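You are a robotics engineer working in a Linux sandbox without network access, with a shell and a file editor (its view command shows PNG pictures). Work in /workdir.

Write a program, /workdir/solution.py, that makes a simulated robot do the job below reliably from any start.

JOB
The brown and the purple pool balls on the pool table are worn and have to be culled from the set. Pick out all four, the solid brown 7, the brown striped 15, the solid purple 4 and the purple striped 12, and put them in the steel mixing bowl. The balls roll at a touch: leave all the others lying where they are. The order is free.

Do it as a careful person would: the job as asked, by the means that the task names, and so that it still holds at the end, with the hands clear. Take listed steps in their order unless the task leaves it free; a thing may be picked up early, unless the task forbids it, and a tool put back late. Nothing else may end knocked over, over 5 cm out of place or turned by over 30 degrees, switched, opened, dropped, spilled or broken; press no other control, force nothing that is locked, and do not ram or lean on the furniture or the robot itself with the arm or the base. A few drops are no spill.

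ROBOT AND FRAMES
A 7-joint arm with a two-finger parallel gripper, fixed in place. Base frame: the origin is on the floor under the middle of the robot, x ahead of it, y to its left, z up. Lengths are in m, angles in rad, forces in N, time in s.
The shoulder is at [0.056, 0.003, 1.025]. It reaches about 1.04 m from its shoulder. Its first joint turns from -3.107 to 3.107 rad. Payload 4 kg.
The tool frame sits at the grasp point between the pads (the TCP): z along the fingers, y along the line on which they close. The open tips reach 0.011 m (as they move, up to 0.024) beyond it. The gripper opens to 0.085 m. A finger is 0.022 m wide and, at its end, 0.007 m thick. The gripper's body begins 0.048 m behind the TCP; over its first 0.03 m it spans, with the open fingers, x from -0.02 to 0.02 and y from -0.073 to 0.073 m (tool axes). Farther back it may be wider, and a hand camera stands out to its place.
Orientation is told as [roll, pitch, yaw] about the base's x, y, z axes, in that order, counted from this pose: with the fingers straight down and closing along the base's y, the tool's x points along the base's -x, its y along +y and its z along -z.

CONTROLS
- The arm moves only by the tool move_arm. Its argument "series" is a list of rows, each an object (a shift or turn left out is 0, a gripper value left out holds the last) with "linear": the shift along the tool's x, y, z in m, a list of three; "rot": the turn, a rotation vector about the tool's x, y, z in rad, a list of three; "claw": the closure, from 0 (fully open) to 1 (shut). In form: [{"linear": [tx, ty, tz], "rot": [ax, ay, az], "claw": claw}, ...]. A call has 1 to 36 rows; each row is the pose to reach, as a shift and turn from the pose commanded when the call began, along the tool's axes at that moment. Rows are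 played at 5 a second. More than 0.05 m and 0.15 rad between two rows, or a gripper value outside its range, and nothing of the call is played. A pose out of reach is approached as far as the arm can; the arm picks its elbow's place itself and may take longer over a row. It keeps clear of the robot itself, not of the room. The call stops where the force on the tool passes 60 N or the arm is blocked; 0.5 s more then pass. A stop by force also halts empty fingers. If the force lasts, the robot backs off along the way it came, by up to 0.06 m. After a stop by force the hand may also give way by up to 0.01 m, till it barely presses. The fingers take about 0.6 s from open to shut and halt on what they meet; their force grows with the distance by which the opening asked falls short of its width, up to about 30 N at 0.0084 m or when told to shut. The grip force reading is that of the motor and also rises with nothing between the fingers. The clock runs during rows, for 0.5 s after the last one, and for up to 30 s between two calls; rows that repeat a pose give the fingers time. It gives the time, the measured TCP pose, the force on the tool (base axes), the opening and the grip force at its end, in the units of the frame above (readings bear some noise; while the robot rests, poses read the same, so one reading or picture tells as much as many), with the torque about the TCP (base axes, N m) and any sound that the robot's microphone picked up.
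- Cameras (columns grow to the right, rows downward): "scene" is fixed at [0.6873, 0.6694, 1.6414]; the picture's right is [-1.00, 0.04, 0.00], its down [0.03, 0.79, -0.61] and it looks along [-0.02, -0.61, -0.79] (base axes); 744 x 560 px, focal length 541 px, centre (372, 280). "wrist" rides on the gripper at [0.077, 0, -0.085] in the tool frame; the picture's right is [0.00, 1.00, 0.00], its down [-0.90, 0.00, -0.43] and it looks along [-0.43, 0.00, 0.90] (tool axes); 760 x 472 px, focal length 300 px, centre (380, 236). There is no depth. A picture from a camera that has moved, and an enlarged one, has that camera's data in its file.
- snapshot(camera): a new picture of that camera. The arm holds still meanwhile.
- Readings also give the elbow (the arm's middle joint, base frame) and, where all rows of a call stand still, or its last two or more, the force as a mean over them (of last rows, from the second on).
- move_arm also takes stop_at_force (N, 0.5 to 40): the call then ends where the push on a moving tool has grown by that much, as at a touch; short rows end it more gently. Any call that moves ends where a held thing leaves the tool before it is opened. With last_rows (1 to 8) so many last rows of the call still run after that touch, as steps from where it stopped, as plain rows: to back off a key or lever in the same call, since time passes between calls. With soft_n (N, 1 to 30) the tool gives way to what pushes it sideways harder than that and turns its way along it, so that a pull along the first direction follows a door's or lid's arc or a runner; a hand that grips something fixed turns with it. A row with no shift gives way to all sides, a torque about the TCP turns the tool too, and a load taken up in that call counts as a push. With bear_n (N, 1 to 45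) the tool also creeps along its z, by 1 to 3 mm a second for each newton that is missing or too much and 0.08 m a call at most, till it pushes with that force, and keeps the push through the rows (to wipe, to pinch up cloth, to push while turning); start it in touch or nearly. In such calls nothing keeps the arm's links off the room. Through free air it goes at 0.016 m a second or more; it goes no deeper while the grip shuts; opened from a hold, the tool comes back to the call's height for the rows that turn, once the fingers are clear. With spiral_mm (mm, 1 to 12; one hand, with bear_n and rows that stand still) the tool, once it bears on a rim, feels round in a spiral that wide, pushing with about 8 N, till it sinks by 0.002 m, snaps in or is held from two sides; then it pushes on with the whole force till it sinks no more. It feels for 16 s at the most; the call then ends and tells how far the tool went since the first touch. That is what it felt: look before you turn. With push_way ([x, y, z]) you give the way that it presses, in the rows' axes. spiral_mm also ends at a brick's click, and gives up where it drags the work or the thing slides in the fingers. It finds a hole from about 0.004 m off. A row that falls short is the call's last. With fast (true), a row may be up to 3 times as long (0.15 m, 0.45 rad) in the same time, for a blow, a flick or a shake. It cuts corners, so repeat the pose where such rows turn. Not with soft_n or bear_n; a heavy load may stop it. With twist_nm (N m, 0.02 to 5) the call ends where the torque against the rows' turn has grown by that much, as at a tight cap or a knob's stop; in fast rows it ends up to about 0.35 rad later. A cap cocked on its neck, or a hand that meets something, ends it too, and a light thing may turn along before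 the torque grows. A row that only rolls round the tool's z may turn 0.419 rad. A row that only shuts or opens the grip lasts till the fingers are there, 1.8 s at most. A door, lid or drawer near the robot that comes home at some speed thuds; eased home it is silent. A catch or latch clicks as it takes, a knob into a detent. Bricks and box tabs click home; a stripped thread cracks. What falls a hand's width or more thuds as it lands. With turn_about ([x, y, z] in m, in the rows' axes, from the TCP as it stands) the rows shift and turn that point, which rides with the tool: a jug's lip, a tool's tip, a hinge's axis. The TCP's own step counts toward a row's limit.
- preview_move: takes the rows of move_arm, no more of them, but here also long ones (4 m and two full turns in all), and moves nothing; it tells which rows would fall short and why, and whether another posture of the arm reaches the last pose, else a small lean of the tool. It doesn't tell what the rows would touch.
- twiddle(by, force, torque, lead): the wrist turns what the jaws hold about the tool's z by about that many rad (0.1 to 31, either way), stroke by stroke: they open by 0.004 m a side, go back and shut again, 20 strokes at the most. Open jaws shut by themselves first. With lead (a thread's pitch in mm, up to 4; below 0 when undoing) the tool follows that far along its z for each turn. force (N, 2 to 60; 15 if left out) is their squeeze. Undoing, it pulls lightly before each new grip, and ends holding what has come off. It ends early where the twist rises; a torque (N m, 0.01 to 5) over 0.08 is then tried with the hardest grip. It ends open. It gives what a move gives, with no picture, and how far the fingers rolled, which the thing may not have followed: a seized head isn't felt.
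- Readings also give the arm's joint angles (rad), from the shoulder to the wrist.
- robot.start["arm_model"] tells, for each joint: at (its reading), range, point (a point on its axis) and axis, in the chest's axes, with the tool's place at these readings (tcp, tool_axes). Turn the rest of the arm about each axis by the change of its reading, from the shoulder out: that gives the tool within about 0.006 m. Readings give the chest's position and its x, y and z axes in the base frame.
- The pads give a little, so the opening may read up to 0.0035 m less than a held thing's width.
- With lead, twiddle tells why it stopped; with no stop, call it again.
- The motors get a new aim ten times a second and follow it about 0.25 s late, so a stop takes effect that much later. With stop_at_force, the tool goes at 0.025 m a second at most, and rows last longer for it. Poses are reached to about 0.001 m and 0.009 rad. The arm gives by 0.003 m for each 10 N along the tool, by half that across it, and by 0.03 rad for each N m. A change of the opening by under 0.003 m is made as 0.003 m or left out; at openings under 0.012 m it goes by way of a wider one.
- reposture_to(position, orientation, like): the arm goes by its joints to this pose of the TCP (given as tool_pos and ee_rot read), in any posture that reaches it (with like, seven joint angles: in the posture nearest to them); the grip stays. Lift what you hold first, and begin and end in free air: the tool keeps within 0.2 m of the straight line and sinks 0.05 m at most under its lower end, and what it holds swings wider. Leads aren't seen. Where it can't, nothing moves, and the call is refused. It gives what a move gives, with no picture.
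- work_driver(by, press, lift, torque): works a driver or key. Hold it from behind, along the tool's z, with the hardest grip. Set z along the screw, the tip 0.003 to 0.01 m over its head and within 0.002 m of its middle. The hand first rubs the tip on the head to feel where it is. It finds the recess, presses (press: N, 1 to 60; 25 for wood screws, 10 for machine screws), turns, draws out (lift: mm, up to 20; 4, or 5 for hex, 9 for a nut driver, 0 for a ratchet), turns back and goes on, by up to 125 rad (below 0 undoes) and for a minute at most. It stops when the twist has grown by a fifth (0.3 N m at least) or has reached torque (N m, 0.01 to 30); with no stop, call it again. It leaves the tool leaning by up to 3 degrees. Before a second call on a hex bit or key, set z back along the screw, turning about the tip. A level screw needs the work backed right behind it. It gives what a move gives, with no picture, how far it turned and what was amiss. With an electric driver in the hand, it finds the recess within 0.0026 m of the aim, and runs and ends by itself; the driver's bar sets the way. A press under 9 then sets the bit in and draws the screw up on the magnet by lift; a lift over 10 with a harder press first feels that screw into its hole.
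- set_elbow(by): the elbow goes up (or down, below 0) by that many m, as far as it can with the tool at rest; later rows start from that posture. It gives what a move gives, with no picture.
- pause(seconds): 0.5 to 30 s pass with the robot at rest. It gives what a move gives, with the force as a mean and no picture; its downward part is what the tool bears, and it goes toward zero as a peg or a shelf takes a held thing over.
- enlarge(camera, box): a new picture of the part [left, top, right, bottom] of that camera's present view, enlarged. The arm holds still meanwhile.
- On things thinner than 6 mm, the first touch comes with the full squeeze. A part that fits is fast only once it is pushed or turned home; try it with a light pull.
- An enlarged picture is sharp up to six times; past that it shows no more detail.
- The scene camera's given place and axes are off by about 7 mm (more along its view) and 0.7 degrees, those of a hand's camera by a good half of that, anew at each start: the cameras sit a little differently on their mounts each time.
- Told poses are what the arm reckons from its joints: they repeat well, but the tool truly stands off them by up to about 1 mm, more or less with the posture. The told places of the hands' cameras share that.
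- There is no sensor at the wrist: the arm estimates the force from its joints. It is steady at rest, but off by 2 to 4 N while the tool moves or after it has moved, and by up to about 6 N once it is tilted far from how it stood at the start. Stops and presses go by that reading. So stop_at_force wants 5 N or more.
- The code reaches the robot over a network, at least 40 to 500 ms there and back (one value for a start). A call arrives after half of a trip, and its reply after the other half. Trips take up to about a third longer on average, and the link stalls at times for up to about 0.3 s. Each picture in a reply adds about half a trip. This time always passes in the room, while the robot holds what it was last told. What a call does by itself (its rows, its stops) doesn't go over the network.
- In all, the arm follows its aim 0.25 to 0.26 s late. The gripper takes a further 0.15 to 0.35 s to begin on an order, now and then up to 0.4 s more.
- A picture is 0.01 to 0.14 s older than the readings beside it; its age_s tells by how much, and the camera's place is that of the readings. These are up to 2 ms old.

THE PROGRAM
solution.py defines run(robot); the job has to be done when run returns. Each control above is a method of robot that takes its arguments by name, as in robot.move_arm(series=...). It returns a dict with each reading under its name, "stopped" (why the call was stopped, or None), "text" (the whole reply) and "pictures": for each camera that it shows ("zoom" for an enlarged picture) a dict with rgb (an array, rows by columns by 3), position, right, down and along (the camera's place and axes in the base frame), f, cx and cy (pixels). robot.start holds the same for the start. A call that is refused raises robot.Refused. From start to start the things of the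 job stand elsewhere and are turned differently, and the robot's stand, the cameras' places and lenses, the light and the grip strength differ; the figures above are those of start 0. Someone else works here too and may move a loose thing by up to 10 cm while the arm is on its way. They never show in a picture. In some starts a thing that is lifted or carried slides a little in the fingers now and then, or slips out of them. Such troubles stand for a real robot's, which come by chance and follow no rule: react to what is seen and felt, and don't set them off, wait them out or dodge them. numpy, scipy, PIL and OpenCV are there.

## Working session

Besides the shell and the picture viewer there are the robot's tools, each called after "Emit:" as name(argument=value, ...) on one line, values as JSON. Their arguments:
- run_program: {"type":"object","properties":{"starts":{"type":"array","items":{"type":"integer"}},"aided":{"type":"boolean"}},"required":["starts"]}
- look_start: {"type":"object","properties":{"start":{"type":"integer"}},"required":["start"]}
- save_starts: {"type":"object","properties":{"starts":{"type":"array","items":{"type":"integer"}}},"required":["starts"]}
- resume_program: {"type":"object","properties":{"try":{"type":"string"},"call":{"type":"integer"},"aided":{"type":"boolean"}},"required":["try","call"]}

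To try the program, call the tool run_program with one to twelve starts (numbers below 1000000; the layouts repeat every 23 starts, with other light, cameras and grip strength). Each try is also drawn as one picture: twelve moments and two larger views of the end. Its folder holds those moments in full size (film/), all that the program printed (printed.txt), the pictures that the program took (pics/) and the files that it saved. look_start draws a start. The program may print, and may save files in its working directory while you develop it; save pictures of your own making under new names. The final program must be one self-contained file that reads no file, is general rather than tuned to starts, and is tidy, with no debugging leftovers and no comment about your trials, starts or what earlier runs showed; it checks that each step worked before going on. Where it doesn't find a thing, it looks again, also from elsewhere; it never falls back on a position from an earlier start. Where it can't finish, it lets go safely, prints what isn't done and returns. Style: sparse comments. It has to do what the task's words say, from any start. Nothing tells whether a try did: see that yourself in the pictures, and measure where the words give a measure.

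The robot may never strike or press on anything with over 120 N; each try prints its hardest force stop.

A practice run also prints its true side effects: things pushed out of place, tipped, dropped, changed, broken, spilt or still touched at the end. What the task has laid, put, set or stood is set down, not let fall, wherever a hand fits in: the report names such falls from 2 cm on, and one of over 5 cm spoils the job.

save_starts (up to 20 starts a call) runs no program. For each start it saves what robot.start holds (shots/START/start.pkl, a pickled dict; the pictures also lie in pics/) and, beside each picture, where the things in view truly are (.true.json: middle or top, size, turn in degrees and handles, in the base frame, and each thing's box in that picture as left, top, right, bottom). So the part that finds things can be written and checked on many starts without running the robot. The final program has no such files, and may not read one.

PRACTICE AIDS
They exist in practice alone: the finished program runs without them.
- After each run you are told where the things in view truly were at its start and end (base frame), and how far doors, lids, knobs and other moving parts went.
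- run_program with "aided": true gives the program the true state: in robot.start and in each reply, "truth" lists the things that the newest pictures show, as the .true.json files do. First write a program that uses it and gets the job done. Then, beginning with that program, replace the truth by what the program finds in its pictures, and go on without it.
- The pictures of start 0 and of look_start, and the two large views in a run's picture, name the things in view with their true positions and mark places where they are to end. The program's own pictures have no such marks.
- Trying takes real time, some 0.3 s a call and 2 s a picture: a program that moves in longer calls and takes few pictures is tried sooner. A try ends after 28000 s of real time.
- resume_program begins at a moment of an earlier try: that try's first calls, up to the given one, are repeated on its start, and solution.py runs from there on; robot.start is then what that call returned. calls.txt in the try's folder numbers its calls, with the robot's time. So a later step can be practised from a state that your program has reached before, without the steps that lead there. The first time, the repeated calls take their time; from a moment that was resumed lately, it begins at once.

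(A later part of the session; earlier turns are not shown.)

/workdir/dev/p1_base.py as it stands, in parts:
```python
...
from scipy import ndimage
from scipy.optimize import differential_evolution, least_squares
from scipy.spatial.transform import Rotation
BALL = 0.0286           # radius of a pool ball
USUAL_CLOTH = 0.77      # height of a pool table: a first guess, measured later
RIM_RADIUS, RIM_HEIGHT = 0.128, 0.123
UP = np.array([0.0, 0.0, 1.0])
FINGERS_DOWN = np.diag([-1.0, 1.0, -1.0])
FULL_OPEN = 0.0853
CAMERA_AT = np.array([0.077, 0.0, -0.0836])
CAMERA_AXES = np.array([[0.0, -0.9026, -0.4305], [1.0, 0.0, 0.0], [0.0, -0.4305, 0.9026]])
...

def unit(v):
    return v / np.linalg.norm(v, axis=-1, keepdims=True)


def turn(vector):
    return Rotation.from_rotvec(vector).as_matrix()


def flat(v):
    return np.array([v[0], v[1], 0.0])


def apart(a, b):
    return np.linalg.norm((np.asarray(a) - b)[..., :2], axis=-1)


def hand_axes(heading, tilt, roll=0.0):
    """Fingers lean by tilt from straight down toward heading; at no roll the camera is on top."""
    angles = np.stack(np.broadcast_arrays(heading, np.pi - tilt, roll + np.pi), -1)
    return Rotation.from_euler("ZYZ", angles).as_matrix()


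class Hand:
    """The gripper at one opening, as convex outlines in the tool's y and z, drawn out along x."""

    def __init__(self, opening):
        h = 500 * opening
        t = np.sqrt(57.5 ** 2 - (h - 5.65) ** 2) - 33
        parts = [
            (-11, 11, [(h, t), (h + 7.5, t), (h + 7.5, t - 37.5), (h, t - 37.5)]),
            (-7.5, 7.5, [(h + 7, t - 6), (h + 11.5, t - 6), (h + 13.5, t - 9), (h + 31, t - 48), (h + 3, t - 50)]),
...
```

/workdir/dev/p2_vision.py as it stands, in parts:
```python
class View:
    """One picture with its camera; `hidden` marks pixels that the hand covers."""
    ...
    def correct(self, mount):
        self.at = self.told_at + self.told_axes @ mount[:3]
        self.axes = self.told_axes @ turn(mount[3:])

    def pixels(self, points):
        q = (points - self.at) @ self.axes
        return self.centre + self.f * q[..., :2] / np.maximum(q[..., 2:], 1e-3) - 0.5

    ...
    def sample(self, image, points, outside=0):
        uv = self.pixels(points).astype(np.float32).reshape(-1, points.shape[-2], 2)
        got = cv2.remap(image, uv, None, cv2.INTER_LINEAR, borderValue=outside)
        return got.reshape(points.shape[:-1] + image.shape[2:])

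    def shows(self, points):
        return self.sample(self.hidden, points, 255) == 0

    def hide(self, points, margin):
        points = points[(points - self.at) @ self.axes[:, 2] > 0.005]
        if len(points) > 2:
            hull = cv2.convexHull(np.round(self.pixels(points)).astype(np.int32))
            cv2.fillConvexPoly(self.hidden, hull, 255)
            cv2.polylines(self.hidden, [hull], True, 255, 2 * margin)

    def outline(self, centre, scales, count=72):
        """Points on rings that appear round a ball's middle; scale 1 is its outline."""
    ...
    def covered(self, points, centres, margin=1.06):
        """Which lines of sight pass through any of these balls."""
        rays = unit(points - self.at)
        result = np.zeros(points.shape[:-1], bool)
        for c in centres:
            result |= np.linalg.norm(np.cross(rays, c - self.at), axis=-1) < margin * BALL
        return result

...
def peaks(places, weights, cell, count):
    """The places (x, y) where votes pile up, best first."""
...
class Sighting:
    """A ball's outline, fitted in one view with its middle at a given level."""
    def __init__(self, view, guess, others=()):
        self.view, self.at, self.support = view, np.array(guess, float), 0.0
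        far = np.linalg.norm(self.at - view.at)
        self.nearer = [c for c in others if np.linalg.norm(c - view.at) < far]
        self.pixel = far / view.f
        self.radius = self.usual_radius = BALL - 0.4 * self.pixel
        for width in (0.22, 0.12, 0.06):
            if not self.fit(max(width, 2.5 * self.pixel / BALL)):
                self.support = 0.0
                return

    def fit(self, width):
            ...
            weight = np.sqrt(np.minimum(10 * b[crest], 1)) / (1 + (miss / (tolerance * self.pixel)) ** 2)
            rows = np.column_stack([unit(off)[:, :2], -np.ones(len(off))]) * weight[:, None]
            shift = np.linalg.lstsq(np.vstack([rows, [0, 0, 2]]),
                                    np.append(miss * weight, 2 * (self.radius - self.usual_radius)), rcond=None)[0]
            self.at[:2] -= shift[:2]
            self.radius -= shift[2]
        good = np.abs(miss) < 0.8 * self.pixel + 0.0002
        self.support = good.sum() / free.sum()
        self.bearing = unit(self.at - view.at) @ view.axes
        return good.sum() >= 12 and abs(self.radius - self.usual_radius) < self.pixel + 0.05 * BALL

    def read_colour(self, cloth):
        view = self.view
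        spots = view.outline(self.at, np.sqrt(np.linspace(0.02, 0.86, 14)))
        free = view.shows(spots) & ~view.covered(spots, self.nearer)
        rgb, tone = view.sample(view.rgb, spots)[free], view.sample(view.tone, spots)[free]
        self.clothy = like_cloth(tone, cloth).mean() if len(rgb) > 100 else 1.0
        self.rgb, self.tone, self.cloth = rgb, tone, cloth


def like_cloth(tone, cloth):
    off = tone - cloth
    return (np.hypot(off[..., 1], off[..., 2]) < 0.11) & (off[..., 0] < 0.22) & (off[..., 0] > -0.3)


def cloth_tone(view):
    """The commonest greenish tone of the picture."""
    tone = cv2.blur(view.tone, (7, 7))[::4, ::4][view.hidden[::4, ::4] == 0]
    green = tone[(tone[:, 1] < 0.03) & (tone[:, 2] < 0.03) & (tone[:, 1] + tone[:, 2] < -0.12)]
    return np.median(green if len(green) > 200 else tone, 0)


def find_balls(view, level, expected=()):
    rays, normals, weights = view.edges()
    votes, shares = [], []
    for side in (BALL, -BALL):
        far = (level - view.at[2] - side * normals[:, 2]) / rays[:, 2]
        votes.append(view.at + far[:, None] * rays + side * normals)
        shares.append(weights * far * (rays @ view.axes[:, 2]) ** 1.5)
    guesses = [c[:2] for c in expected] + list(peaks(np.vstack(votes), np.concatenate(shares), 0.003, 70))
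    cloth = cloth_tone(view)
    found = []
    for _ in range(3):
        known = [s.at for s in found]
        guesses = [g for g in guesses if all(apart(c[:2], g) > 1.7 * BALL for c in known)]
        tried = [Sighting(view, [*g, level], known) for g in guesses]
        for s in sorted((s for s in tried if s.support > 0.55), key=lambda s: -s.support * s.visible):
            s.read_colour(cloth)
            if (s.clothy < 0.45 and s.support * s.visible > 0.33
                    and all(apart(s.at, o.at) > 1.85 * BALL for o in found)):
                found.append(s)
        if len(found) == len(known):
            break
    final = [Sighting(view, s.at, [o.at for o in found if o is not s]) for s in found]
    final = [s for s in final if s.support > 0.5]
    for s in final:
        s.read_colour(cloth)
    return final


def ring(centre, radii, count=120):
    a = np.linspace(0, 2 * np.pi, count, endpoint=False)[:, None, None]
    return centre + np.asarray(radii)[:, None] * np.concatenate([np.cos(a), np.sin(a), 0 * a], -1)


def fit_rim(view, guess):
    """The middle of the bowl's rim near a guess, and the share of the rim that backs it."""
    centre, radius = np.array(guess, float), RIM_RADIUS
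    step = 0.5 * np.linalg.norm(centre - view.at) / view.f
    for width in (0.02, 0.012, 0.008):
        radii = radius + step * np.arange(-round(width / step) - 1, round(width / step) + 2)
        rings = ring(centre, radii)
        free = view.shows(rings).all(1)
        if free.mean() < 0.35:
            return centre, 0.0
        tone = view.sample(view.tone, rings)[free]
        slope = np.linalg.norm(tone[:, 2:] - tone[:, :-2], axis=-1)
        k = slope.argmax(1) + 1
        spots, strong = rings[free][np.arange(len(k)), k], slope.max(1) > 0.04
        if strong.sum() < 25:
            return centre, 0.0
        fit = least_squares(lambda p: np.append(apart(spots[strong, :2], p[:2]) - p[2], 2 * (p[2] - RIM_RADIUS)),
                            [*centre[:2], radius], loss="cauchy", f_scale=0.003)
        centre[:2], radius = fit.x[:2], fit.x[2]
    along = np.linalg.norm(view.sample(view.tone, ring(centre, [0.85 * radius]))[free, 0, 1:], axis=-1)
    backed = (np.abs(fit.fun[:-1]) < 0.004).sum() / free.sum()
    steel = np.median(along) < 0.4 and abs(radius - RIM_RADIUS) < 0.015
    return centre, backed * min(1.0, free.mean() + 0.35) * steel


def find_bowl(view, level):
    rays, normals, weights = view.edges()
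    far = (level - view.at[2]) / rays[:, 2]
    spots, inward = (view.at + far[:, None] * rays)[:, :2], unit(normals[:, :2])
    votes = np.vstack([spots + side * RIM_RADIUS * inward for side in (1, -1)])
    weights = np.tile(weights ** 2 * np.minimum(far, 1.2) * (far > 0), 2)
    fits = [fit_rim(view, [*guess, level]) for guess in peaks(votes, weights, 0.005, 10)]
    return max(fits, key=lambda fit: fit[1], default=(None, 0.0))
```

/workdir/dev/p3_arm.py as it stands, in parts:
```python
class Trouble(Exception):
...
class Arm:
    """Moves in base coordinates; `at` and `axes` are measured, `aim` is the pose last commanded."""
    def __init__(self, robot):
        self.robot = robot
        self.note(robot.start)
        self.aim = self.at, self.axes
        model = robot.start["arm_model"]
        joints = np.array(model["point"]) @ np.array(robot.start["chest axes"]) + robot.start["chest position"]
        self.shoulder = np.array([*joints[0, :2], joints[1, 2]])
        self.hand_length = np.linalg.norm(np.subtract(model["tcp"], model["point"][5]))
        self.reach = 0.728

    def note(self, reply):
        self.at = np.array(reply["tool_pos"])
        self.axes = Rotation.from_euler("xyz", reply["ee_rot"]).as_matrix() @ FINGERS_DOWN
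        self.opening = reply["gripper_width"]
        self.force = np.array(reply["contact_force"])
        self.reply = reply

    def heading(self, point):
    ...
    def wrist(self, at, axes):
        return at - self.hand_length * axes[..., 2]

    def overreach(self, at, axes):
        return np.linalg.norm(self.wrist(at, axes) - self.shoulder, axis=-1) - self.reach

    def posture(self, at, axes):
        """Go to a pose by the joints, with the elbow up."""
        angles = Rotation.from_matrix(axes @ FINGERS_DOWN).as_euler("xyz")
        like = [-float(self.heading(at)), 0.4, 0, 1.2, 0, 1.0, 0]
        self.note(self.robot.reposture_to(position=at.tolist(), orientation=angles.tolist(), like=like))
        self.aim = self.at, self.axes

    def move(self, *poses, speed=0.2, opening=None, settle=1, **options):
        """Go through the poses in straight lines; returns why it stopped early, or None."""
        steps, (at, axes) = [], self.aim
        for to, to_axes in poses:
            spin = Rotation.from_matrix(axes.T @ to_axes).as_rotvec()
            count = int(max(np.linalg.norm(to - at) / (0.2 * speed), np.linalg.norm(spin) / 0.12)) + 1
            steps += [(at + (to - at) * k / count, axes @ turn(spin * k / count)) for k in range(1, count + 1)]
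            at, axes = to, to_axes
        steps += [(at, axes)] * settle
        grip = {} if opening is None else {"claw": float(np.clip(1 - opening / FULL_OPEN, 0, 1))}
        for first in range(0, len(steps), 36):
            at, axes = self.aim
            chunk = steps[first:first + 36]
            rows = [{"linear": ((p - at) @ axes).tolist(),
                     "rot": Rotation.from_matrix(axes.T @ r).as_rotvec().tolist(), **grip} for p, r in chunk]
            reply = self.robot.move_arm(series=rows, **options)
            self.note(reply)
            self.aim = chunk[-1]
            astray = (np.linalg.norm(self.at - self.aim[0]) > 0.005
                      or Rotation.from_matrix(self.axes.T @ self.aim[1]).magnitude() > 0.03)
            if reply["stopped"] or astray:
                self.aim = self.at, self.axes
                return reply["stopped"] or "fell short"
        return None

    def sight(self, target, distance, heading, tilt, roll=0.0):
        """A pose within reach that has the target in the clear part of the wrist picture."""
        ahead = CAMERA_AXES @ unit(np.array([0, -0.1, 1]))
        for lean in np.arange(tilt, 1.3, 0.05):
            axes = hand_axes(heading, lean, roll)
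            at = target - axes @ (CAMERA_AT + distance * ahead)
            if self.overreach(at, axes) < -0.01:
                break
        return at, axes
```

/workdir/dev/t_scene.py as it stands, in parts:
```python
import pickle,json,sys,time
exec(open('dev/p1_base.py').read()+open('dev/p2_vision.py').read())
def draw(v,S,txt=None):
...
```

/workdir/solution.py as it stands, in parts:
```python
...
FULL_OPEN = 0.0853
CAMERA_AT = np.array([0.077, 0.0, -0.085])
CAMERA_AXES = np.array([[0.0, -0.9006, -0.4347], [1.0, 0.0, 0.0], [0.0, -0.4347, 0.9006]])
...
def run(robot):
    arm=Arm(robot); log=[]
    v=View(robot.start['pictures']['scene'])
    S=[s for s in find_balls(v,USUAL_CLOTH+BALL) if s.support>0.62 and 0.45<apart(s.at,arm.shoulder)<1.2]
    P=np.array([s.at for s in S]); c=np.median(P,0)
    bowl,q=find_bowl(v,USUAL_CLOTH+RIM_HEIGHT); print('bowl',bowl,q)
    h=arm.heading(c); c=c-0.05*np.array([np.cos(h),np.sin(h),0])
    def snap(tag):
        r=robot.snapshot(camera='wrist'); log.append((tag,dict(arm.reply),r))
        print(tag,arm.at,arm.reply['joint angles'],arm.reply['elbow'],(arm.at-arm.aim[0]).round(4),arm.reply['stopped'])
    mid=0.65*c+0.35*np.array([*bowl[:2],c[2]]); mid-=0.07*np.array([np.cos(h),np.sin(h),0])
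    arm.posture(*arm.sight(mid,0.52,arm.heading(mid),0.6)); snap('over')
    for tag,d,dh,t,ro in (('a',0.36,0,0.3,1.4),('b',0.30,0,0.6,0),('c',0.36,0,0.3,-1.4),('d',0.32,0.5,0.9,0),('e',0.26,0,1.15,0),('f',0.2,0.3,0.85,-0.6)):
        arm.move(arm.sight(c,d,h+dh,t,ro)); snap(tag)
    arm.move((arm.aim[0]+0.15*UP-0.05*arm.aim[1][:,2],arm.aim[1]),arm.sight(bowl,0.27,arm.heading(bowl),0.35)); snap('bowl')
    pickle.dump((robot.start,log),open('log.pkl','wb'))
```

View /tmp/m0.png

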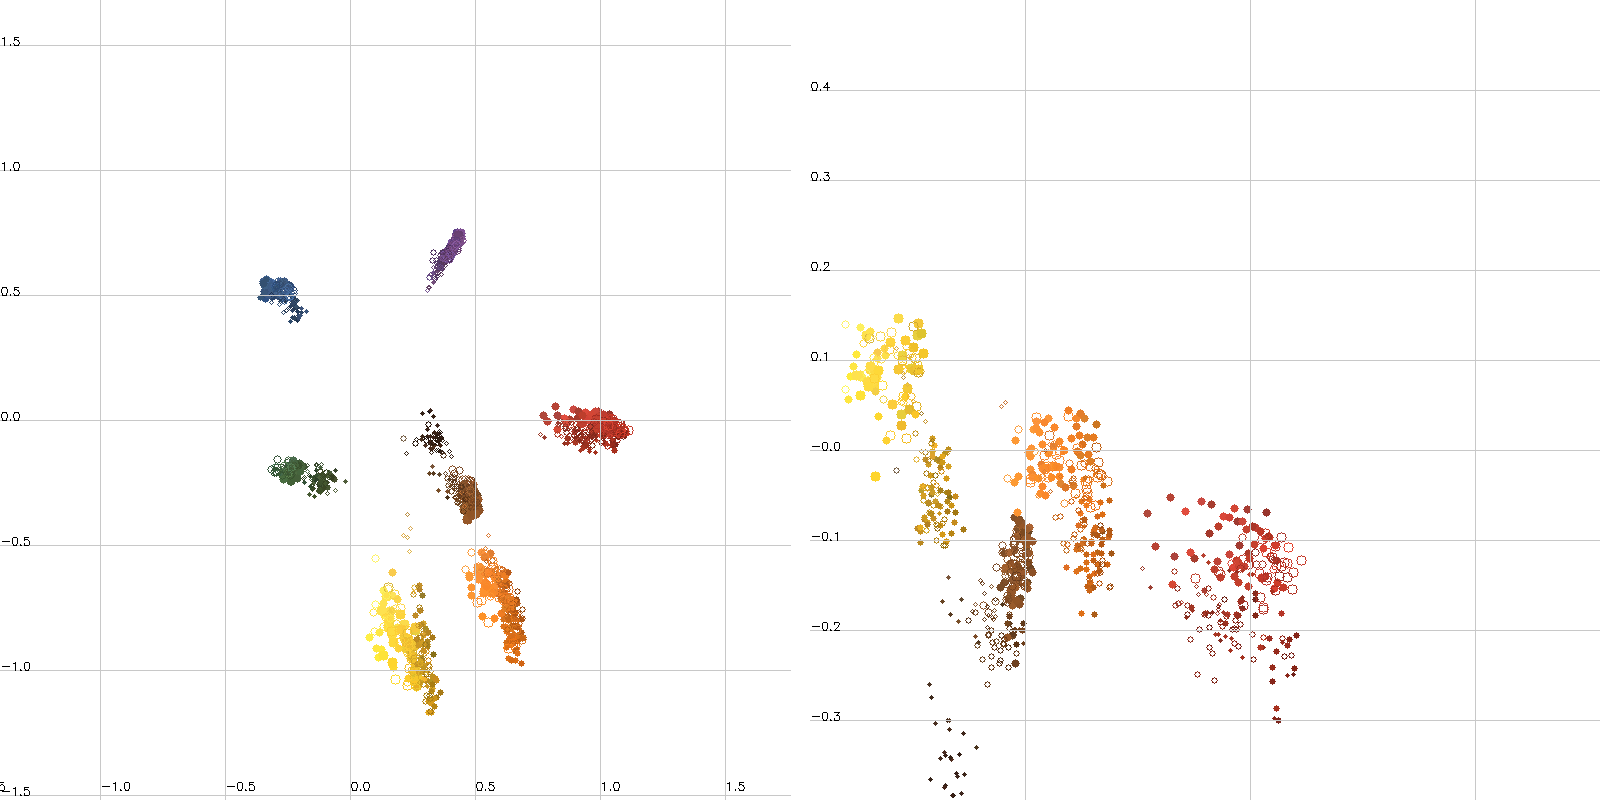

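```bash
cd /workdir; python3 - <<'EOF'
s=open('dev/p1_base.py').read()
s=s.replace("[0.077, 0.0, -0.0836]","[0.077, 0.0, -0.085]").replace("import differential_evolution, least_squares","import least_squares")
s=s.replace("UP = np.array","""BOWL_WALL = np.array([(0.0, 0.004), (0.045, 0.004), (0.068, 0.018), (0.088, 0.042), (0.105, 0.075), (0.121, 0.123)])
WANTED = {"brown": 2, "purple": 2}
UP = np.array""")
s=s.replace("\n\n\ndef unit","""
PAINTS = {"brown": (-0.16, 0.46, -0.30), "orange": (-0.04, 0.60, -0.70), "yellow": (0.04, 0.22, -0.85),
          "red": (-0.14, 0.95, -0.03), "purple": (-0.1, 0.39, 0.66), "blue": (-0.1, -0.28, 0.5),
          "green": (-0.15, -0.2, -0.22)}                                   # contrasts to the cloth
# Edges of an open pad in mm of the tool frame: from, to, and the way to the lighter side.
PAD_EDGES = [((-11, 42.65, -18), (-11, 42.65, 3), (0, -1, 0)), ((-5, 42.65, 11), (6, 42.65, 11), (0, -1, 0)),
             ((11, 44, -20), (11, 44, 4), (0, 1, 0)), ((11, 49.2, -22), (11, 49.2, -2), (0, -1, 0)),
             ((11, 45, -26.5), (11, 48.5, -26.5), (0, 0, 1))]


def unit""")
s=s.replace('''def flat(v):
    return np.array([v[0], v[1], 0.0])
''','''def level_way(heading):
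    return np.stack([np.cos(heading), np.sin(heading), np.zeros_like(heading)], -1)
''')
s=s.replace('''class Hand:''','''def in_tool(points, at, axes):
    return (points - at[..., None, :]) @ axes


def ring(centre, radii, count=120):
    ways = level_way(np.linspace(0, 2 * np.pi, count, endpoint=False))
    return centre + np.asarray(radii)[:, None] * ways[:, None]


def optimise(score, low, high, rounds=22):
    """Differential evolution; score takes many candidates at once."""
    rng = np.random.default_rng(0)
    crowd = rng.uniform(low, high, (900, len(low)))
    values = score(crowd)
    for _ in range(rounds):
        best = np.argsort(-values)[:90]
        crowd, values = crowd[best], values[best]
        a, b, c = crowd[rng.integers(0, [[30], [90], [90]], (3, 130))]
        fresh = np.clip(a + rng.uniform(0.2, 0.8, (130, 1)) * (b - c), low, high)
        crowd, values = np.vstack([crowd, fresh]), np.append(values, score(fresh))
    return crowd[values.argmax()]


class Hand:''')
open('dev/p1_base.py','w').write(s)

s=open('dev/p2_vision.py').read()
a=s.index('def ring('); b=s.index('def fit_rim'); s=s[:a]+s[b:]
s=s.replace('''    def pixels(self, points):''','''    def tool(self):
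        axes = self.told_axes @ CAMERA_AXES.T
        return self.told_at - axes @ CAMERA_AT, axes

    def shift(self, by):
        self.at, self.told_at = self.at + by, self.told_at + by

    def pixels(self, points):''')
s=s.replace('''        self.bearing = unit(self.at - view.at) @ view.axes
''','''        self.quality = self.support * self.visible
        self.bearing = unit(self.at - view.at) @ view.axes
        self.range = np.linalg.norm(self.at - view.at) * self.usual_radius / self.radius
        self.by_size = view.at + self.range * unit(self.at - view.at)
''')
s=s.replace("self.view, self.at, self.support = view, np.array(guess, float), 0.0","self.view, self.at, self.support, self.quality = view, np.array(guess, float), 0.0, 0.0").replace("                self.support = 0.0\n","                self.support = self.quality = 0.0\n")
a=s.index('    def read_colour'); b=s.index('def like_cloth')
s=s[:a]+'''    def read_colour(self, cloth):
        view = self.view
        spots = view.outline(self.at, np.sqrt(np.linspace(0.02, 0.86, 14)))
        free = view.shows(spots) & ~view.covered(spots, self.nearer)
        rgb, tone = view.sample(view.rgb, spots)[free], view.sample(view.tone, spots)[free]
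        self.clothy = like_cloth(tone, cloth).mean() if len(rgb) > 100 else 1.0
        vivid = np.hypot(tone[:, 1] - 0.5 * cloth[1], tone[:, 2] - 0.5 * cloth[2] - 0.08) > 0.3
        painted = vivid & (rgb.min(1) < 190) & (tone[:, 0] > cloth[0] - 0.33)
        self.colour, self.certainty = "plain", 0.1
        if painted.sum() > 0.07 * free.size:
            paint = np.median(tone[painted], 0) - cloth
            self.colour = min(PAINTS, key=lambda name: np.linalg.norm(paint - PAINTS[name]))
            self.certainty = painted.sum() / free.size

    def misses(self, centre, at, axes):
        """How far a ball at centre is off this sighting, across and along the line of sight, in sigmas."""
        ray = axes @ self.bearing
        across = np.cross(centre - at, ray) / (0.0002 + 0.4 * self.pixel)
        along = ((centre - at) @ ray - self.range) / (0.4 * self.pixel * self.range / BALL)
        return self.quality * np.append(across, self.quality * along)


'''+s[b:]
s=s.replace("key=lambda s: -s.support * s.visible","key=lambda s: -s.quality").replace("s.support * s.visible > 0.33","s.quality > 0.33")
s=s.replace("def find_balls(view, level, expected=()):\n","def find_balls(view, level, expected=(), cloth=None, within=None):\n")
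s=s.replace("    cloth = cloth_tone(view)\n    found = []","    guesses = [g for g in guesses if within is None or apart(g, within[:2]) < 0.085]\n    cloth = cloth_tone(view) if cloth is None else cloth\n    found = []")
s+='''
def pad_offset(view, grey):
    """Where the open pads show in the picture, less where they should, in the tool's axes."""
    at, axes = view.tool()
    sides = [(np.linspace(a, b, 12) * [1, s, 1], np.tile(np.multiply(n, [1, s, 1]), (12, 1)))
             for a, b, n in PAD_EDGES for s in (1, -1)]
    edge, lighter = (np.vstack(part) / 1000 for part in zip(*sides))
    offset = np.zeros(3)
    for span, width in ((0.015, 1.0), (0.003, 0.5), (0.0006, 0.4)):
        tries = offset + span * np.mgrid[-1:1:25j, -1:1:25j, -1:1:25j].reshape(3, -1).T
        light, dark = (view.sample(grey, at + (tries[:, None] + edge + w * lighter) @ axes.T) for w in (width, -width))
        contrast = np.clip(light - dark, -60, 110).mean(1)
        offset = tries[contrast.argmax()]
    return offset if contrast.max() > 15 else np.zeros(3)

'''
open('dev/p2_vision.py','w').write(s)

s=open('dev/p3_arm.py').read()
s=s.replace("        self.robot = robot\n","        self.robot = robot\n        self.bias = np.zeros(3)\n")
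s=s.replace('self.at = np.array(reply["tool_pos"])','self.at = reply["tool_pos"] + self.bias')
s=s.replace('''        self.force = np.array(reply["contact_force"])
        self.reply = reply
''','''        self.elbow = np.array(reply["elbow"])

    def anchor(self, at):
        """Count further moves from where a picture shows the tool to be."""
        self.bias = self.bias + at - self.at
        self.at, self.aim = at, (at, self.aim[1])
''')
s=s.replace("position=at.tolist()","position=(at - self.bias).tolist()")
s=s.replace('''    def posture(''','''    def within_reach(self, at, axes):
        excess = max(0.0, self.overreach(at, axes))
        return at - excess * unit(self.wrist(at, axes) - self.shoulder), axes

    def steps(self, poses, stride):
        steps, (at, axes) = [], self.aim
        for to, to_axes in poses:
            spin = Rotation.from_matrix(axes.T @ to_axes).as_rotvec()
            count = int(max(np.linalg.norm(to - at) / stride, np.linalg.norm(spin) / 0.12)) + 1
            steps += [(at + (to - at) * k / count, axes @ turn(spin * k / count)) for k in range(1, count + 1)]
            at, axes = to, to_axes
        return steps

    def posture(''')
a=s.index("        steps, (at, axes) = [], self.aim",s.index("def move")); b=s.index("        grip = ")
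s=s[:a]+"        steps = self.steps(poses, 0.2 * speed)\n        steps += steps[-1:] * settle\n"+s[b:]
s=s.replace('''    def sight(self, target, distance, heading, tilt, roll=0.0):''','''    def set_opening(self, opening, wait=3):
        self.move(self.aim, opening=opening, settle=wait)

    def pause(self, seconds):
        self.note(self.robot.pause(seconds=seconds))

    def keep_elbow_up(self):
        if self.elbow[2] < self.shoulder[2] + 0.06:
            self.note(self.robot.set_elbow(by=0.15))

    def sight(self, target, distance, heading, tilt, roll=0.0, above=0.1):''').replace("np.array([0, -0.1, 1])","np.array([0, -above, 1])")
s=s.replace("                break\n        return at, axes","                break\n        return self.within_reach(at, axes)")
open('dev/p3_arm.py','w').write(s)
EOF
cat > dev/p4_table.py <<'EOF'

class Ball:
    def __init__(self, sighting):
        self.at, self.weight, self.votes, self.seen = sighting.at.copy(), 0.0, {}, 0

    def see(self, s):
        weight = (s.quality / s.pixel) ** 2
        old = 0.5 * self.weight if apart(s.at, self.at) < 0.002 + 3 * s.pixel / s.quality else 0.0
        self.at, self.weight = (old * self.at + weight * s.at) / (old + weight), old + weight
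        self.votes[s.colour] = self.votes.get(s.colour, 0.0) + s.certainty ** 2
        self.seen += 1
        self.sighting = s

    @property
    def colour(self):
        return max(self.votes, key=self.votes.get)


class Table:
    """What is known of the balls on the cloth and of the bowl."""

    def __init__(self):
        self.level = USUAL_CLOTH + BALL
        self.balls, self.bowl, self.cloth_tone = [], None, None

    @property
    def cloth(self):
        return self.level - BALL

    def match(self, sighting, within=0.02):
        ball = min(self.balls, key=lambda b: apart(b.at, sighting.at), default=None)
        return ball if ball and apart(ball.at, sighting.at) < within else None

    def spot_bowl(self, view):
        level = self.cloth + RIM_HEIGHT
        if view.at[2] < level + 0.1:
            return False
        centre, backing = find_bowl(view, level, self.bowl)
        if backing > 0.5:
            self.bowl = centre
        return backing > 0.5

    def bowl_shell(self, count=28):
        rows = [ring(self.bowl + (z - RIM_HEIGHT) * UP, [r + 0.007], count)[:, 0] for r, z in BOWL_WALL[[2, 4, 5]]]
        return np.vstack(rows)

    def sightings(self, view):
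        mask = view.hidden.copy()
        if self.bowl is not None and apart(self.bowl, view.at) < 0.75:
            view.hide(self.bowl_shell(), 3)
        found = find_balls(view, self.level, [b.at for b in self.balls])
        view.hidden = mask
        return found

    def register(self, view, found):
        """Take out the arm's own small error at this view, by the balls already known."""
        pairs = [(b, s) for s in found if (b := self.match(s, 0.008))]
        if not pairs:
            return found
        shift = least_squares(lambda d: np.concatenate([s.misses(b.at, view.at + d, view.axes) for b, s in pairs]
                                                       + [d / 0.003]), np.zeros(3), loss="cauchy", x_scale=0.001).x
        view.shift(shift)
        for s in found:
            ray = view.axes @ s.bearing
            s.at = view.at + ray * (self.level - view.at[2]) / ray[2]
        return found

    def absorb(self, view, found):
        fresh = []
        for s in found:
            ball = self.match(s)
            if ball is None:
                ball = Ball(s)
                self.balls.append(ball)
            ball.see(s)
            fresh.append(ball)
        self.balls = [b for b in self.balls if b in fresh or not self.gone(b, view, [s.at for s in found])]

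    def gone(self, ball, view, found):
        if any(apart(ball.at, c) < 1.7 * BALL for c in found):
            return True
        spots = view.outline(ball.at, [0.25, 0.5, 0.7], 24)
        free = view.shows(spots) & ~view.covered(spots, found)
        tone = view.sample(cv2.blur(view.tone, (5, 5)), spots)[free]
        return free.mean() > 0.7 and like_cloth(tone, cloth_tone(view)).mean() > 0.75

    def room(self, at, axes, hand, skip=None, held=None):
        """The least gap between the hand, or a ball held at `held`, and anything on the table."""
        gaps = [(axes[..., 2, :] @ hand.corners.T).min(-1) + at[..., 2] - self.cloth]
        middle = at.reshape(-1, 3).mean(0)
        span = apart(at, middle).max()
        balls = np.reshape([b.at for b in self.balls if b is not skip and apart(b.at, middle) < span + 0.3], (-1, 3))
        shell = self.bowl_shell() if self.bowl is not None else np.zeros((0, 3))
        shell = shell[apart(shell, middle) < span + 0.36]
        for points, radius in ((balls, BALL), (shell, 0.012)):
            if len(points):
                local = in_tool(points, at, axes)
                gaps.append(hand.distance(local).min(-1) - radius)
                if held is not None:
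                    gaps.append(np.linalg.norm(local - held, axis=-1).min(-1) - radius - BALL)
        return np.min(gaps, 0)

    def forearm_room(self, wrist, shoulder):
        if self.bowl is None:
            return np.ones(wrist.shape[:-1])
        off = ring(self.bowl, [RIM_RADIUS], 24)[:, 0] - shoulder
        line = (wrist - shoulder)[..., None, :]
        share = np.clip((off * line).sum(-1) / (line * line).sum(-1), 0, 1)
        return np.linalg.norm(off - share[..., None] * line, axis=-1).min(-1) - 0.065

    def elbow_room(self, spots, skip):
        """The gap between a ball at each of these spots and the nearest other thing."""
        others = np.reshape([b.at for b in self.balls if b is not skip], (-1, 3))
        gaps = np.min(apart(spots[..., None, :], others), -1, initial=1.0) - 2 * BALL
        return gaps if self.bowl is None else np.minimum(gaps, apart(spots, self.bowl) - 0.08 - BALL)

    def resting_height(self, spots, inside):
        """The height of the middle of a ball let down into the bowl at these spots."""
        r = np.linspace(0, BOWL_WALL[-1, 0], 120)
        lift = BALL ** 2 - (apart(spots, self.bowl)[..., None] - r) ** 2
        height = self.cloth + np.where(lift > 0, np.interp(r, *BOWL_WALL.T) + np.sqrt(np.abs(lift)), 0).max(-1)
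        for other in inside:
            lift = (2 * BALL + 0.001) ** 2 - apart(spots, other) ** 2
            height = np.maximum(height, np.where(lift > 0, other[2] + np.sqrt(np.abs(lift)), 0))
        return height

EOF
cat > dev/p5_job.py <<'EOF'

class Grasp:
    """A way to take a ball: the tool's axes and where the ball's middle lies in them."""

    def __init__(self, job, ball, firm):
        self.firm, table, arm = firm, job.table, job.arm
        free = table.elbow_room(ball.at, ball) > 0.03
        self.opening = 2 * BALL + (0.014 if free else 0.007)
        self.exit = 0.05 * UP if firm else self.way_out(table, arm, ball)
        opened, shut = Hand(self.opening), Hand(2 * BALL)
        ahead = arm.heading(ball.at)

        def poses(x):
            axes = hand_axes(ahead + x[:, 0], x[:, 1], x[:, 2])
            seat = np.column_stack([x[:, 3], np.zeros(len(x)), shut.tip - x[:, 4]])
            return ball.at - (axes @ seat[..., None])[..., 0], axes, seat

        def room(at, axes):
            back = np.array([0, 0.015, 0.035])[:, None, None] * axes[..., 2]
            out = np.array([0.002, 0.015, 0.03])[:, None, None] * unit(self.exit)
            return np.min([table.room(at - back, axes[None], opened, ball).min(0),
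                           table.room(at + out, axes[None], shut, ball).min(0),
                           table.forearm_room(arm.wrist(at, axes), arm.shoulder)], 0)

        def score(x):
            at, axes, _ = poses(x)
            bite = np.minimum(0.011 - np.abs(x[:, 3]), x[:, 4])
            worth = np.minimum(room(at, axes), 0.012 if firm else bite + 0.003) + 0.15 * bite
            awkward = 0.001 * (x[:, 0] ** 2 + x[:, 2] ** 2 + (x[:, 1] - 0.35) ** 2) - 0.1 * firm * x[:, 4]
            return worth - awkward - 2 * np.maximum(0, arm.overreach(at, axes))

        side, least, most = (0.002, 0.010, 0.016) if firm else (0.009, 0.002, 0.012)
        best = optimise(score, [-0.9, 0, -1.5, -side, least], [0.9, 1.33, 1.5, side, most], 14 if free else 30)[None]
        at, axes, seat = poses(best)
        self.axes, self.seat = axes[0], seat[0]
        self.room = room(at, axes)[0] - 2 * max(0.0, arm.overreach(at, axes)[0] - 0.003)

    @staticmethod
    def way_out(table, arm, ball):
        """A level shift that brings the ball into the open without nearing its neighbours."""
        ways = level_way(np.radians(np.arange(0, 360, 3)))
        best = []
        for length in (0.07, 0.1):
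            path = ball.at + np.linspace(0.008, length, 12)[:, None, None] * ways
            gaps = table.elbow_room(path, ball)
            further = apart(path[-1], arm.shoulder) - apart(ball.at, arm.shoulder)
            worth = np.minimum(gaps.min(0), 0.01) + 0.05 * np.minimum(gaps[-1], 0.05) - 0.01 * further
            best.append((worth.max(), length * ways[worth.argmax()]))
        return max(best, key=lambda b: b[0])[1] + 0.004 * UP

    def pose(self, centre, back=0.0):
        return centre - self.axes @ (self.seat + [0, 0, back]), self.axes


class Job:
    def __init__(self, robot):
        self.robot, self.arm, self.table = robot, Arm(robot), Table()
        self.mount = np.zeros(6)
        self.held = None
        self.in_bowl = []

    # Looking

    def picture(self):
        view = View(self.robot.snapshot(camera="wrist")["pictures"]["wrist"])
        self.prepare(view)
        return view

    def prepare(self, view):
        view.correct(self.mount)
        view.hidden[:] = 0
        at, axes = view.tool()
        for solid in Hand(self.arm.opening).solids[:12]:
            view.hide(at + solid @ axes.T, 4 if self.mount.any() else 16)

    def look(self):
        view = self.picture()
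        self.table.spot_bowl(view)
        self.table.absorb(view, self.table.register(view, self.table.sightings(view)))
        self.arm.anchor(view.tool()[0])
        return view

    def look_from_afar(self, picture=None):
        """Rough places of the coloured balls, from the fixed camera."""
        view = View(picture or self.robot.snapshot(camera="scene")["pictures"]["scene"])
        if self.table.bowl is None:
            self.table.spot_bowl(view)
        return [s for s in self.table.sightings(view)
                if s.colour != "plain" and s.support > 0.6 and 0.35 < apart(s.at, self.arm.shoulder) < 1.2]

    def overview(self, heading):
        spot = np.append(self.arm.shoulder[:2], self.table.level) + 0.78 * level_way(heading)
        return self.arm.sight(spot, 0.52, heading, 0.6)

    def get_bearings(self):
        arm, table = self.arm, self.table
        rough = [s.at for s in self.look_from_afar(self.robot.start["pictures"]["scene"])]
        headings = [arm.heading(np.median(rough, 0))] if rough else []
        for heading in headings + [0.0, 0.7, -0.7, 1.4, -1.4]:
            arm.posture(*self.overview(heading))
            views = [self.picture()]
            self.fit_pads(views)
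            table.spot_bowl(views[0])
            found = table.sightings(views[0])
            if len(found) >= 5:
                break
        else:
            raise Trouble("the pool balls were not found")
        table.absorb(views[0], found)
        middle = np.median([s.at for s in found], 0)
        heading = arm.heading(middle)
        middle -= 0.07 * level_way(heading)
        for distance, tilt, roll in ((0.36, 0.3, 1.2), (0.36, 0.3, -1.2), (0.3, 0.85, 0.0)):
            self.travel(arm.sight(middle, distance, heading, tilt, roll))
            views.append(self.picture())
        for _ in range(2):
            self.fit_pads(views)
            self.adjust(views)
        self.fit_pads(views)
        table.spot_bowl(views[0])

    def fit_pads(self, views):
        grey = np.median([v.smooth.mean(-1) for v in views], 0)
        self.mount[:3] -= pad_offset(views[0], grey) @ CAMERA_AXES
        for view in views:
            self.prepare(view)

    def adjust(self, views):
        """Fit the camera's turn on its mount, the table's height and the balls' places to all views."""
        table, seen = self.table, []
        found = [table.sightings(view) for view in views]
        table.balls = []
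        for k, sightings in enumerate(found):
            table.absorb(views[k], sightings)
        for k, sightings in enumerate(found):
            seen += [(k, table.balls.index(b), s) for s in sightings if (b := table.match(s, 0.012))]
        count = len(views)

        def misses(p):
            errors, places = p[4:4 + 3 * count].reshape(-1, 3), p[4 + 3 * count:].reshape(-1, 2)
            axes = [v.told_axes @ turn(p[:3]) for v in views]
            return np.concatenate([s.misses(np.append(places[b], p[3]), views[k].at + errors[k], axes[k])
                                   for k, b, s in seen] + [p[:3] / 0.01, errors.ravel() / 0.001])

        first = np.concatenate([self.mount[3:], [table.level], np.zeros(3 * count)] + [b.at[:2] for b in table.balls])
        best = least_squares(misses, first, loss="soft_l1", x_scale=0.001, max_nfev=12).x
        self.mount[3:], table.level = best[:3], best[3]
        for ball, place in zip(table.balls, best[4 + 3 * count:].reshape(-1, 2)):
            ball.at = np.append(place, table.level)
        table.cloth_tone = cloth_tone(views[-1])

    def search(self):
        """Look again for what is missing: where the fixed camera suggests, then all round."""
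        arm, table = self.arm, self.table
        hints = [s.at for s in self.look_from_afar() if s.colour in WANTED]
        middle = arm.heading(np.median([b.at for b in table.balls], 0)) if table.balls else 0.0
        poses = [arm.sight(spot, 0.36, arm.heading(spot), 0.85) for spot in hints]
        for pose in poses + [self.overview(middle + d) for d in (0, 0.5, 1.0, -0.5, -1.0)]:
            self.travel(pose)
            self.look()
            if table.bowl is not None and len(self.targets()) + len(self.in_bowl) >= sum(WANTED.values()):
                return

    def targets(self):
        chosen = []
        for colour, number in WANTED.items():
            balls = sorted((b for b in self.table.balls if b.colour == colour), key=lambda b: -b.votes[colour])
            chosen += balls[:max(0, number - self.in_bowl.count(colour))]
        return chosen

    def ball_in_hand(self, view):
        at, axes = view.tool()
        shifts = [(0, 0, 0)] + [(x, 0, z) for x in (-0.006, 0, 0.006) for z in (-0.005, 0.003, 0.011)]
        for shift in shifts:
            s = Sighting(view, at + axes @ (self.held + shift))
            if s.support > 0.6:
                self.held = (s.by_size - at) @ axes * [1, 0, 1]
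                break
        view.hide(view.outline(at + axes @ self.held, [1.03])[:, 0], 3)

    def look_into_bowl(self):
        """The balls in the bowl, seen from over its near side."""
        arm, table = self.arm, self.table
        for distance, roll in ((0.29, 0.0), (0.29, 0.0), (0.36, 0.0), (0.45, 0.0), (0.36, 0.7)):
            before = table.bowl
            floor = np.append(before[:2], table.level)
            self.travel(arm.sight(floor, distance, arm.heading(floor), 0.33, roll, above=0.28))
            view = self.picture()
            if self.held is not None:
                self.ball_in_hand(view)
            if table.spot_bowl(view) and apart(table.bowl, before) < 0.025:
                arm.anchor(view.tool()[0])
                return self.balls_in_bowl(view)
        table.bowl = None
        raise Trouble("the bowl is not where it was")

    def balls_in_bowl(self, view):
        table, found = self.table, []
        for lift in (0.008, 0.028, 0.05):
            found += find_balls(view, table.level + lift, cloth=table.cloth_tone, within=table.bowl)
        balls = []
        for s in sorted(found, key=lambda s: -s.quality):
            if s.colour != "plain" and all(np.linalg.norm(s.by_size - o.by_size) > 1.6 * BALL for o in balls):
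                balls.append(s)
        return balls

    # Moving

    def check_hold(self):
        if self.held is not None and self.arm.opening < 2 * BALL - 0.009:
            self.held = None
            raise Trouble("the ball slipped out of the fingers")

    def go(self, *poses, **options):
        why = self.arm.move(*poses, **options)
        if why and self.held is not None:
            self.arm.pause(0.5)
        self.check_hold()
        return why

    def route(self, goal):
        """The lowest way to the goal that keeps well clear of everything."""
        arm, table, hand = self.arm, self.table, Hand(self.arm.opening)
        routes = []
        for height in table.cloth + np.array([0, 0.12, 0.16, 0.19, 0.23, 0.28]):
            vias = [arm.within_reach(np.append(at[:2], max(at[2], height)), axes) for at, axes in (arm.aim, goal)]
            steps = [arm.within_reach(*p) for p in arm.steps(vias, 0.03)] + [goal]
            at, axes = (np.array(part) for part in zip(arm.aim, *arm.steps(steps, 0.015)))
            gaps = np.minimum(table.room(at, axes, hand, held=self.held),
                              table.forearm_room(arm.wrist(at, axes), arm.shoulder))
            way = np.append(0, np.cumsum(np.linalg.norm(np.diff(at, axis=0), axis=1)))
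            needed = np.min([gaps[0] + 0.2 * way, gaps[-1] + 0.2 * (way[-1] - way), 0.03 + 0 * way], 0)
            routes.append(((gaps - needed).min(), steps))
            if routes[-1][0] > -0.003:
                break
        return max(routes, key=lambda r: r[0])[1]

    def travel(self, goal, **options):
        arm = self.arm
        if self.go(*self.route(goal), **options):
            height = self.table.cloth + 0.27
            self.go(arm.within_reach(np.append(arm.at[:2], max(arm.at[2], height)), arm.axes))
            arm.posture(*arm.within_reach(np.append(goal[0][:2], max(goal[0][2], height)), goal[1]))
            self.check_hold()
            if why := self.go(*self.route(goal), **options):
                raise Trouble(f"the arm could not get there: {why}")
        arm.keep_elbow_up()

    # The steps of the job

    def choose(self):
        """The target that is safest to take next, and how."""
        table, plans = self.table, []
        for ball in sorted(self.targets(), key=lambda b: (-min(table.elbow_room(b.at, b), 0.03).round(2),
                                                          apart(b.at, self.arm.shoulder))):
            for firm, enough in ((True, 0.006), (False, 0.004)):
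                grasp = Grasp(self, ball, firm)
                if grasp.room > enough:
                    return ball, grasp
                plans.append((ball, grasp))
        ball, grasp = max(plans, key=lambda plan: plan[1].room)
        if grasp.room < 0.001:
            raise Trouble(f"the {ball.colour} ball cannot be reached without touching others")
        return ball, grasp

    def still_there(self, ball, place):
        view = self.look()
        if ball not in self.table.balls or ball.sighting.view is not view or apart(ball.at, place) > 0.005:
            raise Trouble(f"the {ball.colour} ball is not where it was")

    def take(self, ball, grasp):
        arm, table = self.arm, self.table
        place = ball.at.copy()
        self.travel(grasp.pose(ball.at, 0.055), opening=grasp.opening, settle=2)
        self.still_there(ball, place)
        if ball.colour not in WANTED:
            raise Trouble("from close by, that ball has another colour")
        at, axes = grasp.pose(ball.at)
        path = at - np.linspace(0, 0.055, 12)[:, None] * axes[:, 2]
        if table.room(path, axes[None], Hand(grasp.opening), ball).min() < min(grasp.room - 0.002, 0.004):
            raise Trouble("something is in the way of the fingers")
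        try:
            if why := arm.move((at, axes), speed=0.04, settle=2, stop_at_force=12):
                raise Trouble(f"the reach for the ball stopped: {why}")
            for _ in range(2):
                self.look()
                if ball not in table.balls or apart(ball.at, place) > 0.006:
                    raise Trouble(f"the {ball.colour} ball is not where it was")
                if np.linalg.norm(arm.at - grasp.pose(ball.at)[0]) < (0.0025 if grasp.firm else 0.0012):
                    break
                arm.move(grasp.pose(ball.at), settle=2)
            arm.set_opening(2 * BALL - 0.002, wait=1)
            arm.set_opening(2 * BALL - 0.014)
            if not 2 * BALL - 0.007 < arm.opening < 2 * BALL + 0.004:
                raise Trouble("the fingers did not close on the ball")
        except Trouble:
            self.let_go(grasp.opening, -0.055 * axes[:, 2])
            raise
        self.held = (ball.at - arm.at) @ arm.axes * [1, 0, 1]
        table.balls.remove(ball)

    def let_go(self, opening, retreat):
        arm = self.arm
        self.held = None
        arm.set_opening(opening)
        arm.move(arm.within_reach(arm.aim[0] + retreat, arm.aim[1]), speed=0.08)

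    def draw_out(self, ball, grasp):
        """Bring a pinched ball into the open just over the cloth, and set it down there."""
        arm = self.arm
        at, axes = arm.aim
        lifted = at + grasp.exit[2] * UP
        self.go((lifted, axes), (at + grasp.exit, axes), speed=0.05)
        self.ball_in_hand(self.picture())
        centre = arm.at + arm.axes @ self.held
        self.go((arm.aim[0] + (self.table.level - 0.0007 - centre[2]) * UP, axes), speed=0.02, settle=2)
        self.let_go(grasp.opening, -0.055 * axes[:, 2])
        ball.at, ball.weight = np.append(centre[:2], self.table.level), 0.0
        self.table.balls.append(ball)
        self.look()

    def plan_release(self, inside):
        """The lowest free spot in the bowl that the hand can bring the ball to."""
        arm, table, hand = self.arm, self.table, Hand(2 * BALL + 0.007)
        ahead, rim = arm.heading(table.bowl), ring(table.bowl, [RIM_RADIUS - 0.003], 48)[:, 0]

        def poses(x):
            spot = table.bowl + x[:, :1] * level_way(x[:, 1])
            spot[:, 2] = table.resting_height(spot, inside)
            axes = hand_axes(ahead + x[:, 2], x[:, 3], x[:, 4])
            return spot - axes @ self.held, axes, spot

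        def score(x):
            at, axes, spot = poses(x)
            corners = at[:, None] + hand.corners @ axes.transpose(0, 2, 1)
            floor = table.cloth + np.interp(apart(corners, table.bowl), *BOWL_WALL.T, right=0)
            wall = np.minimum(0.6 * (corners[..., 2] - floor).min(1), hand.distance(in_tool(rim, at, axes)).min(1) - 0.008)
            wall = np.minimum(wall, table.forearm_room(arm.wrist(at, axes), arm.shoulder))
            worth = 3 * np.minimum(wall - 0.005, 0) - spot[:, 2] + 0.04 * np.minimum(x[:, 0], 0.04)
            if len(inside):
                worth += np.minimum(hand.distance(in_tool(inside, at, axes)).min(1) - BALL - 0.002, 0)
                worth -= 0.03 * apart(spot[:, None], inside).min(1)
            worth += 0.001 * np.cos(x[:, 1] - ahead) - 0.001 * (x[:, 2] ** 2 + x[:, 4] ** 2 + (x[:, 3] - 0.3) ** 2)
            return worth - 3 * np.maximum(0, arm.overreach(at + 0.04 * UP, axes))

        at, axes, _ = poses(optimise(score, [0, -4, -0.5, 0, -1.5], [0.065, 4, 0.5, 0.9, 1.5], 30)[None])
        return at[0], axes[0]

    def put_in_bowl(self, colour):
        arm, table = self.arm, self.table
        inside = np.reshape([s.by_size for s in self.look_into_bowl()], (-1, 3))
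        at, axes = self.plan_release(inside)
        over = arm.within_reach(np.append(at[:2], table.bowl[2] + 0.055), axes)
        why = self.go(over, arm.within_reach(at + 0.045 * UP, axes), speed=0.12)
        why = why or self.go((at + 0.001 * UP, axes), speed=0.04, stop_at_force=7)
        self.let_go(2 * BALL + 0.007, 0.04 * UP)
        self.in_bowl.append(colour)
        arm.move(over)

    def cull_one(self):
        ball, grasp = self.choose()
        self.take(ball, grasp)
        if grasp.firm:
            self.go(self.arm.within_reach(self.arm.aim[0] + grasp.exit, self.arm.aim[1]), speed=0.08)
            self.put_in_bowl(ball.colour)
        else:
            self.draw_out(ball, grasp)

    def count_bowl(self):
        self.in_bowl = [s.colour for s in self.look_into_bowl()]

    def missing(self):
        return [c for c, number in WANTED.items() for _ in range(number - self.in_bowl.count(c))]

    def work(self):
        self.get_bearings()
        for _ in range(16):
            try:
                if self.table.bowl is None or len(self.targets()) < len(self.missing()):
                    self.search()
                if self.table.bowl is None:
                    raise Trouble("the bowl was not found")
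                if self.targets():
                    self.cull_one()
                if not self.targets():
                    self.count_bowl()
                    if not self.missing():
                        return
            except Trouble as trouble:
                print(f"Looking again: {trouble}.")
                self.arm.pause(2)


def run(robot):
    job = Job(robot)
    job.work()
    print("Missing:", job.missing())
EOF
python3 - <<'EOF'
s=open('/workdir/dev/p2_vision.py').read()
s=s.replace("def find_bowl(view, level):","def find_bowl(view, level, expected=None):")
s=s.replace("    fits = [fit_rim(view, [*guess, level]) for guess in peaks(votes, weights, 0.005, 10)]","    guesses = list(peaks(votes, weights, 0.005, 10)) + ([] if expected is None else [expected[:2]])\n    fits = [fit_rim(view, [*guess, level]) for guess in guesses]")
open('/workdir/dev/p2_vision.py','w').write(s)
EOF
cat > dev/hooks.py <<'EOF'


# ---- development hooks ----
import pickle, time, traceback, builtins
_run = run
def run(robot):
    np.set_printoptions(precision=1, suppress=True, linewidth=200)
    out = open("trace.txt", "w"); LOG = []; st = {"t": 0, "n": 0, "truth": None}
    def say(*a): builtins.print(f"[{st['n']:3d} {st['t']:5.1f}]", *a, file=out, flush=True)
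    class Spy:
        start = robot.start; Refused = robot.Refused
        def __getattr__(self, name):
            def call(**k):
                r = getattr(robot, name)(**k); st["n"] += 1; st["t"] = r.get("time", st["t"])
                if "truth" in r: st["truth"] = r["truth"]
                LOG.append((name, k, {a: b for a, b in r.items() if a != "pictures"}))
                if r.get("stopped") or "sound" in r.get("text", "") or "heard" in r.get("text", ""):
                    say(name, "STOP", r.get("stopped"), [l for l in r["text"].split("\n") if "sound" in l or "heard" in l], r.get("tool_pos"), r.get("gripper_width"))
                if name in ("reposture_to", "set_elbow"): say(name)
                return r
            return call
    def wrap(cls, name, after):
        f = getattr(cls, name)
        def g(self, *a, **k):
            t0 = time.process_time()
            try: r = f(self, *a, **k)
            except Trouble as e:
                if not hasattr(e, "said"): e.said = 1; say("TROUBLE in", name, e)
                raise
            m = after(self, r, *a, **k)
            if m is not None: say(name, m, "cpu %.1f" % (time.process_time() - t0))
            return r
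        setattr(cls, name, g)
    mm = lambda v: np.round(np.array(v) * 1000, 1)
    def ang(j, R):
        z = R[:, 2]; h = np.arctan2(z[1], z[0]); t = np.arccos(-z[2]); r = Rotation.from_matrix(hand_axes(h, t).T @ R).as_rotvec()[2]
        return np.degrees([h, t, r]).round()
    first = {}
    def bear(j, r):
        first.update({id(b): (b, b.at.copy()) for b in j.table.balls})
        return f"mount {mm(j.mount)} level {j.table.level:.4f} balls {len(j.table.balls)} {sorted(b.colour[:3] for b in j.table.balls)} bowl {mm(j.table.bowl) if j.table.bowl is not None else None}"
    wrap(Job, "get_bearings", bear)
    wrap(Job, "choose", lambda j, r: f"{r[0].colour} {mm(r[0].at[:2])} firm {r[1].firm} room {mm(r[1].room)} seat {mm(r[1].seat)} ang {ang(j, r[1].axes)} exit {mm(r[1].exit)}")
    wrap(Job, "take", lambda j, r, b, g: f"held {mm(j.held)} err {mm(j.held - g.seat)} w {j.arm.opening} q {[l[2] for l in LOG if 'joint angles' in l[2]][-1]['joint angles']}")
    wrap(Job, "ball_in_hand", lambda j, r, v: f"held {mm(j.held)} w {j.arm.opening}")
    def looked(j, v):
        moved = [(b.colour, float(mm(apart(b.at, p)))) for b, p in first.values() if b in j.table.balls and b.colour not in WANTED and apart(b.at, p) > 0.002]
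        return f"n {sum(b.sighting.view is v for b in j.table.balls)}/{len(j.table.balls)} bias {mm(j.arm.bias)} at {mm(j.arm.at)} moved {moved}"
    wrap(Job, "look", looked)
    wrap(Job, "look_into_bowl", lambda j, r: f"bowl {mm(j.table.bowl[:2])} " + str([(s.colour, mm(s.by_size - [*j.table.bowl[:2], j.table.cloth]).round().tolist(), round(float(s.quality), 2)) for s in r]))
    wrap(Job, "plan_release", lambda j, r, ins: f"spot {mm(r[0] + r[1] @ j.held - [*j.table.bowl[:2], j.table.cloth])} ang {ang(j, r[1])}")
    for n in ("put_in_bowl", "draw_out", "search", "cull_one"): wrap(Job, n, lambda j, r, *a, **k: None)
    wrap(Arm, "move", lambda a, r, *p, **k: f"{r} {mm(a.at - p[-1][0])}" if r else None)
    try: _run(Spy())
    finally: pickle.dump(LOG, open("log.pkl", "wb"))
EOF
cat > dev/build.sh <<'EOF'
cd /workdir; cat dev/p1_base.py dev/p2_vision.py dev/p3_arm.py dev/p4_table.py dev/p5_job.py > dev/clean.py
if [ "$1" = clean ]; then cp dev/clean.py solution.py; else cat dev/clean.py dev/hooks.py $1 > solution.py; fi
python3 -c "import ast;ast.parse(open('solution.py').read())"
EOF
bash dev/build.sh
```

```text
(no output)
```

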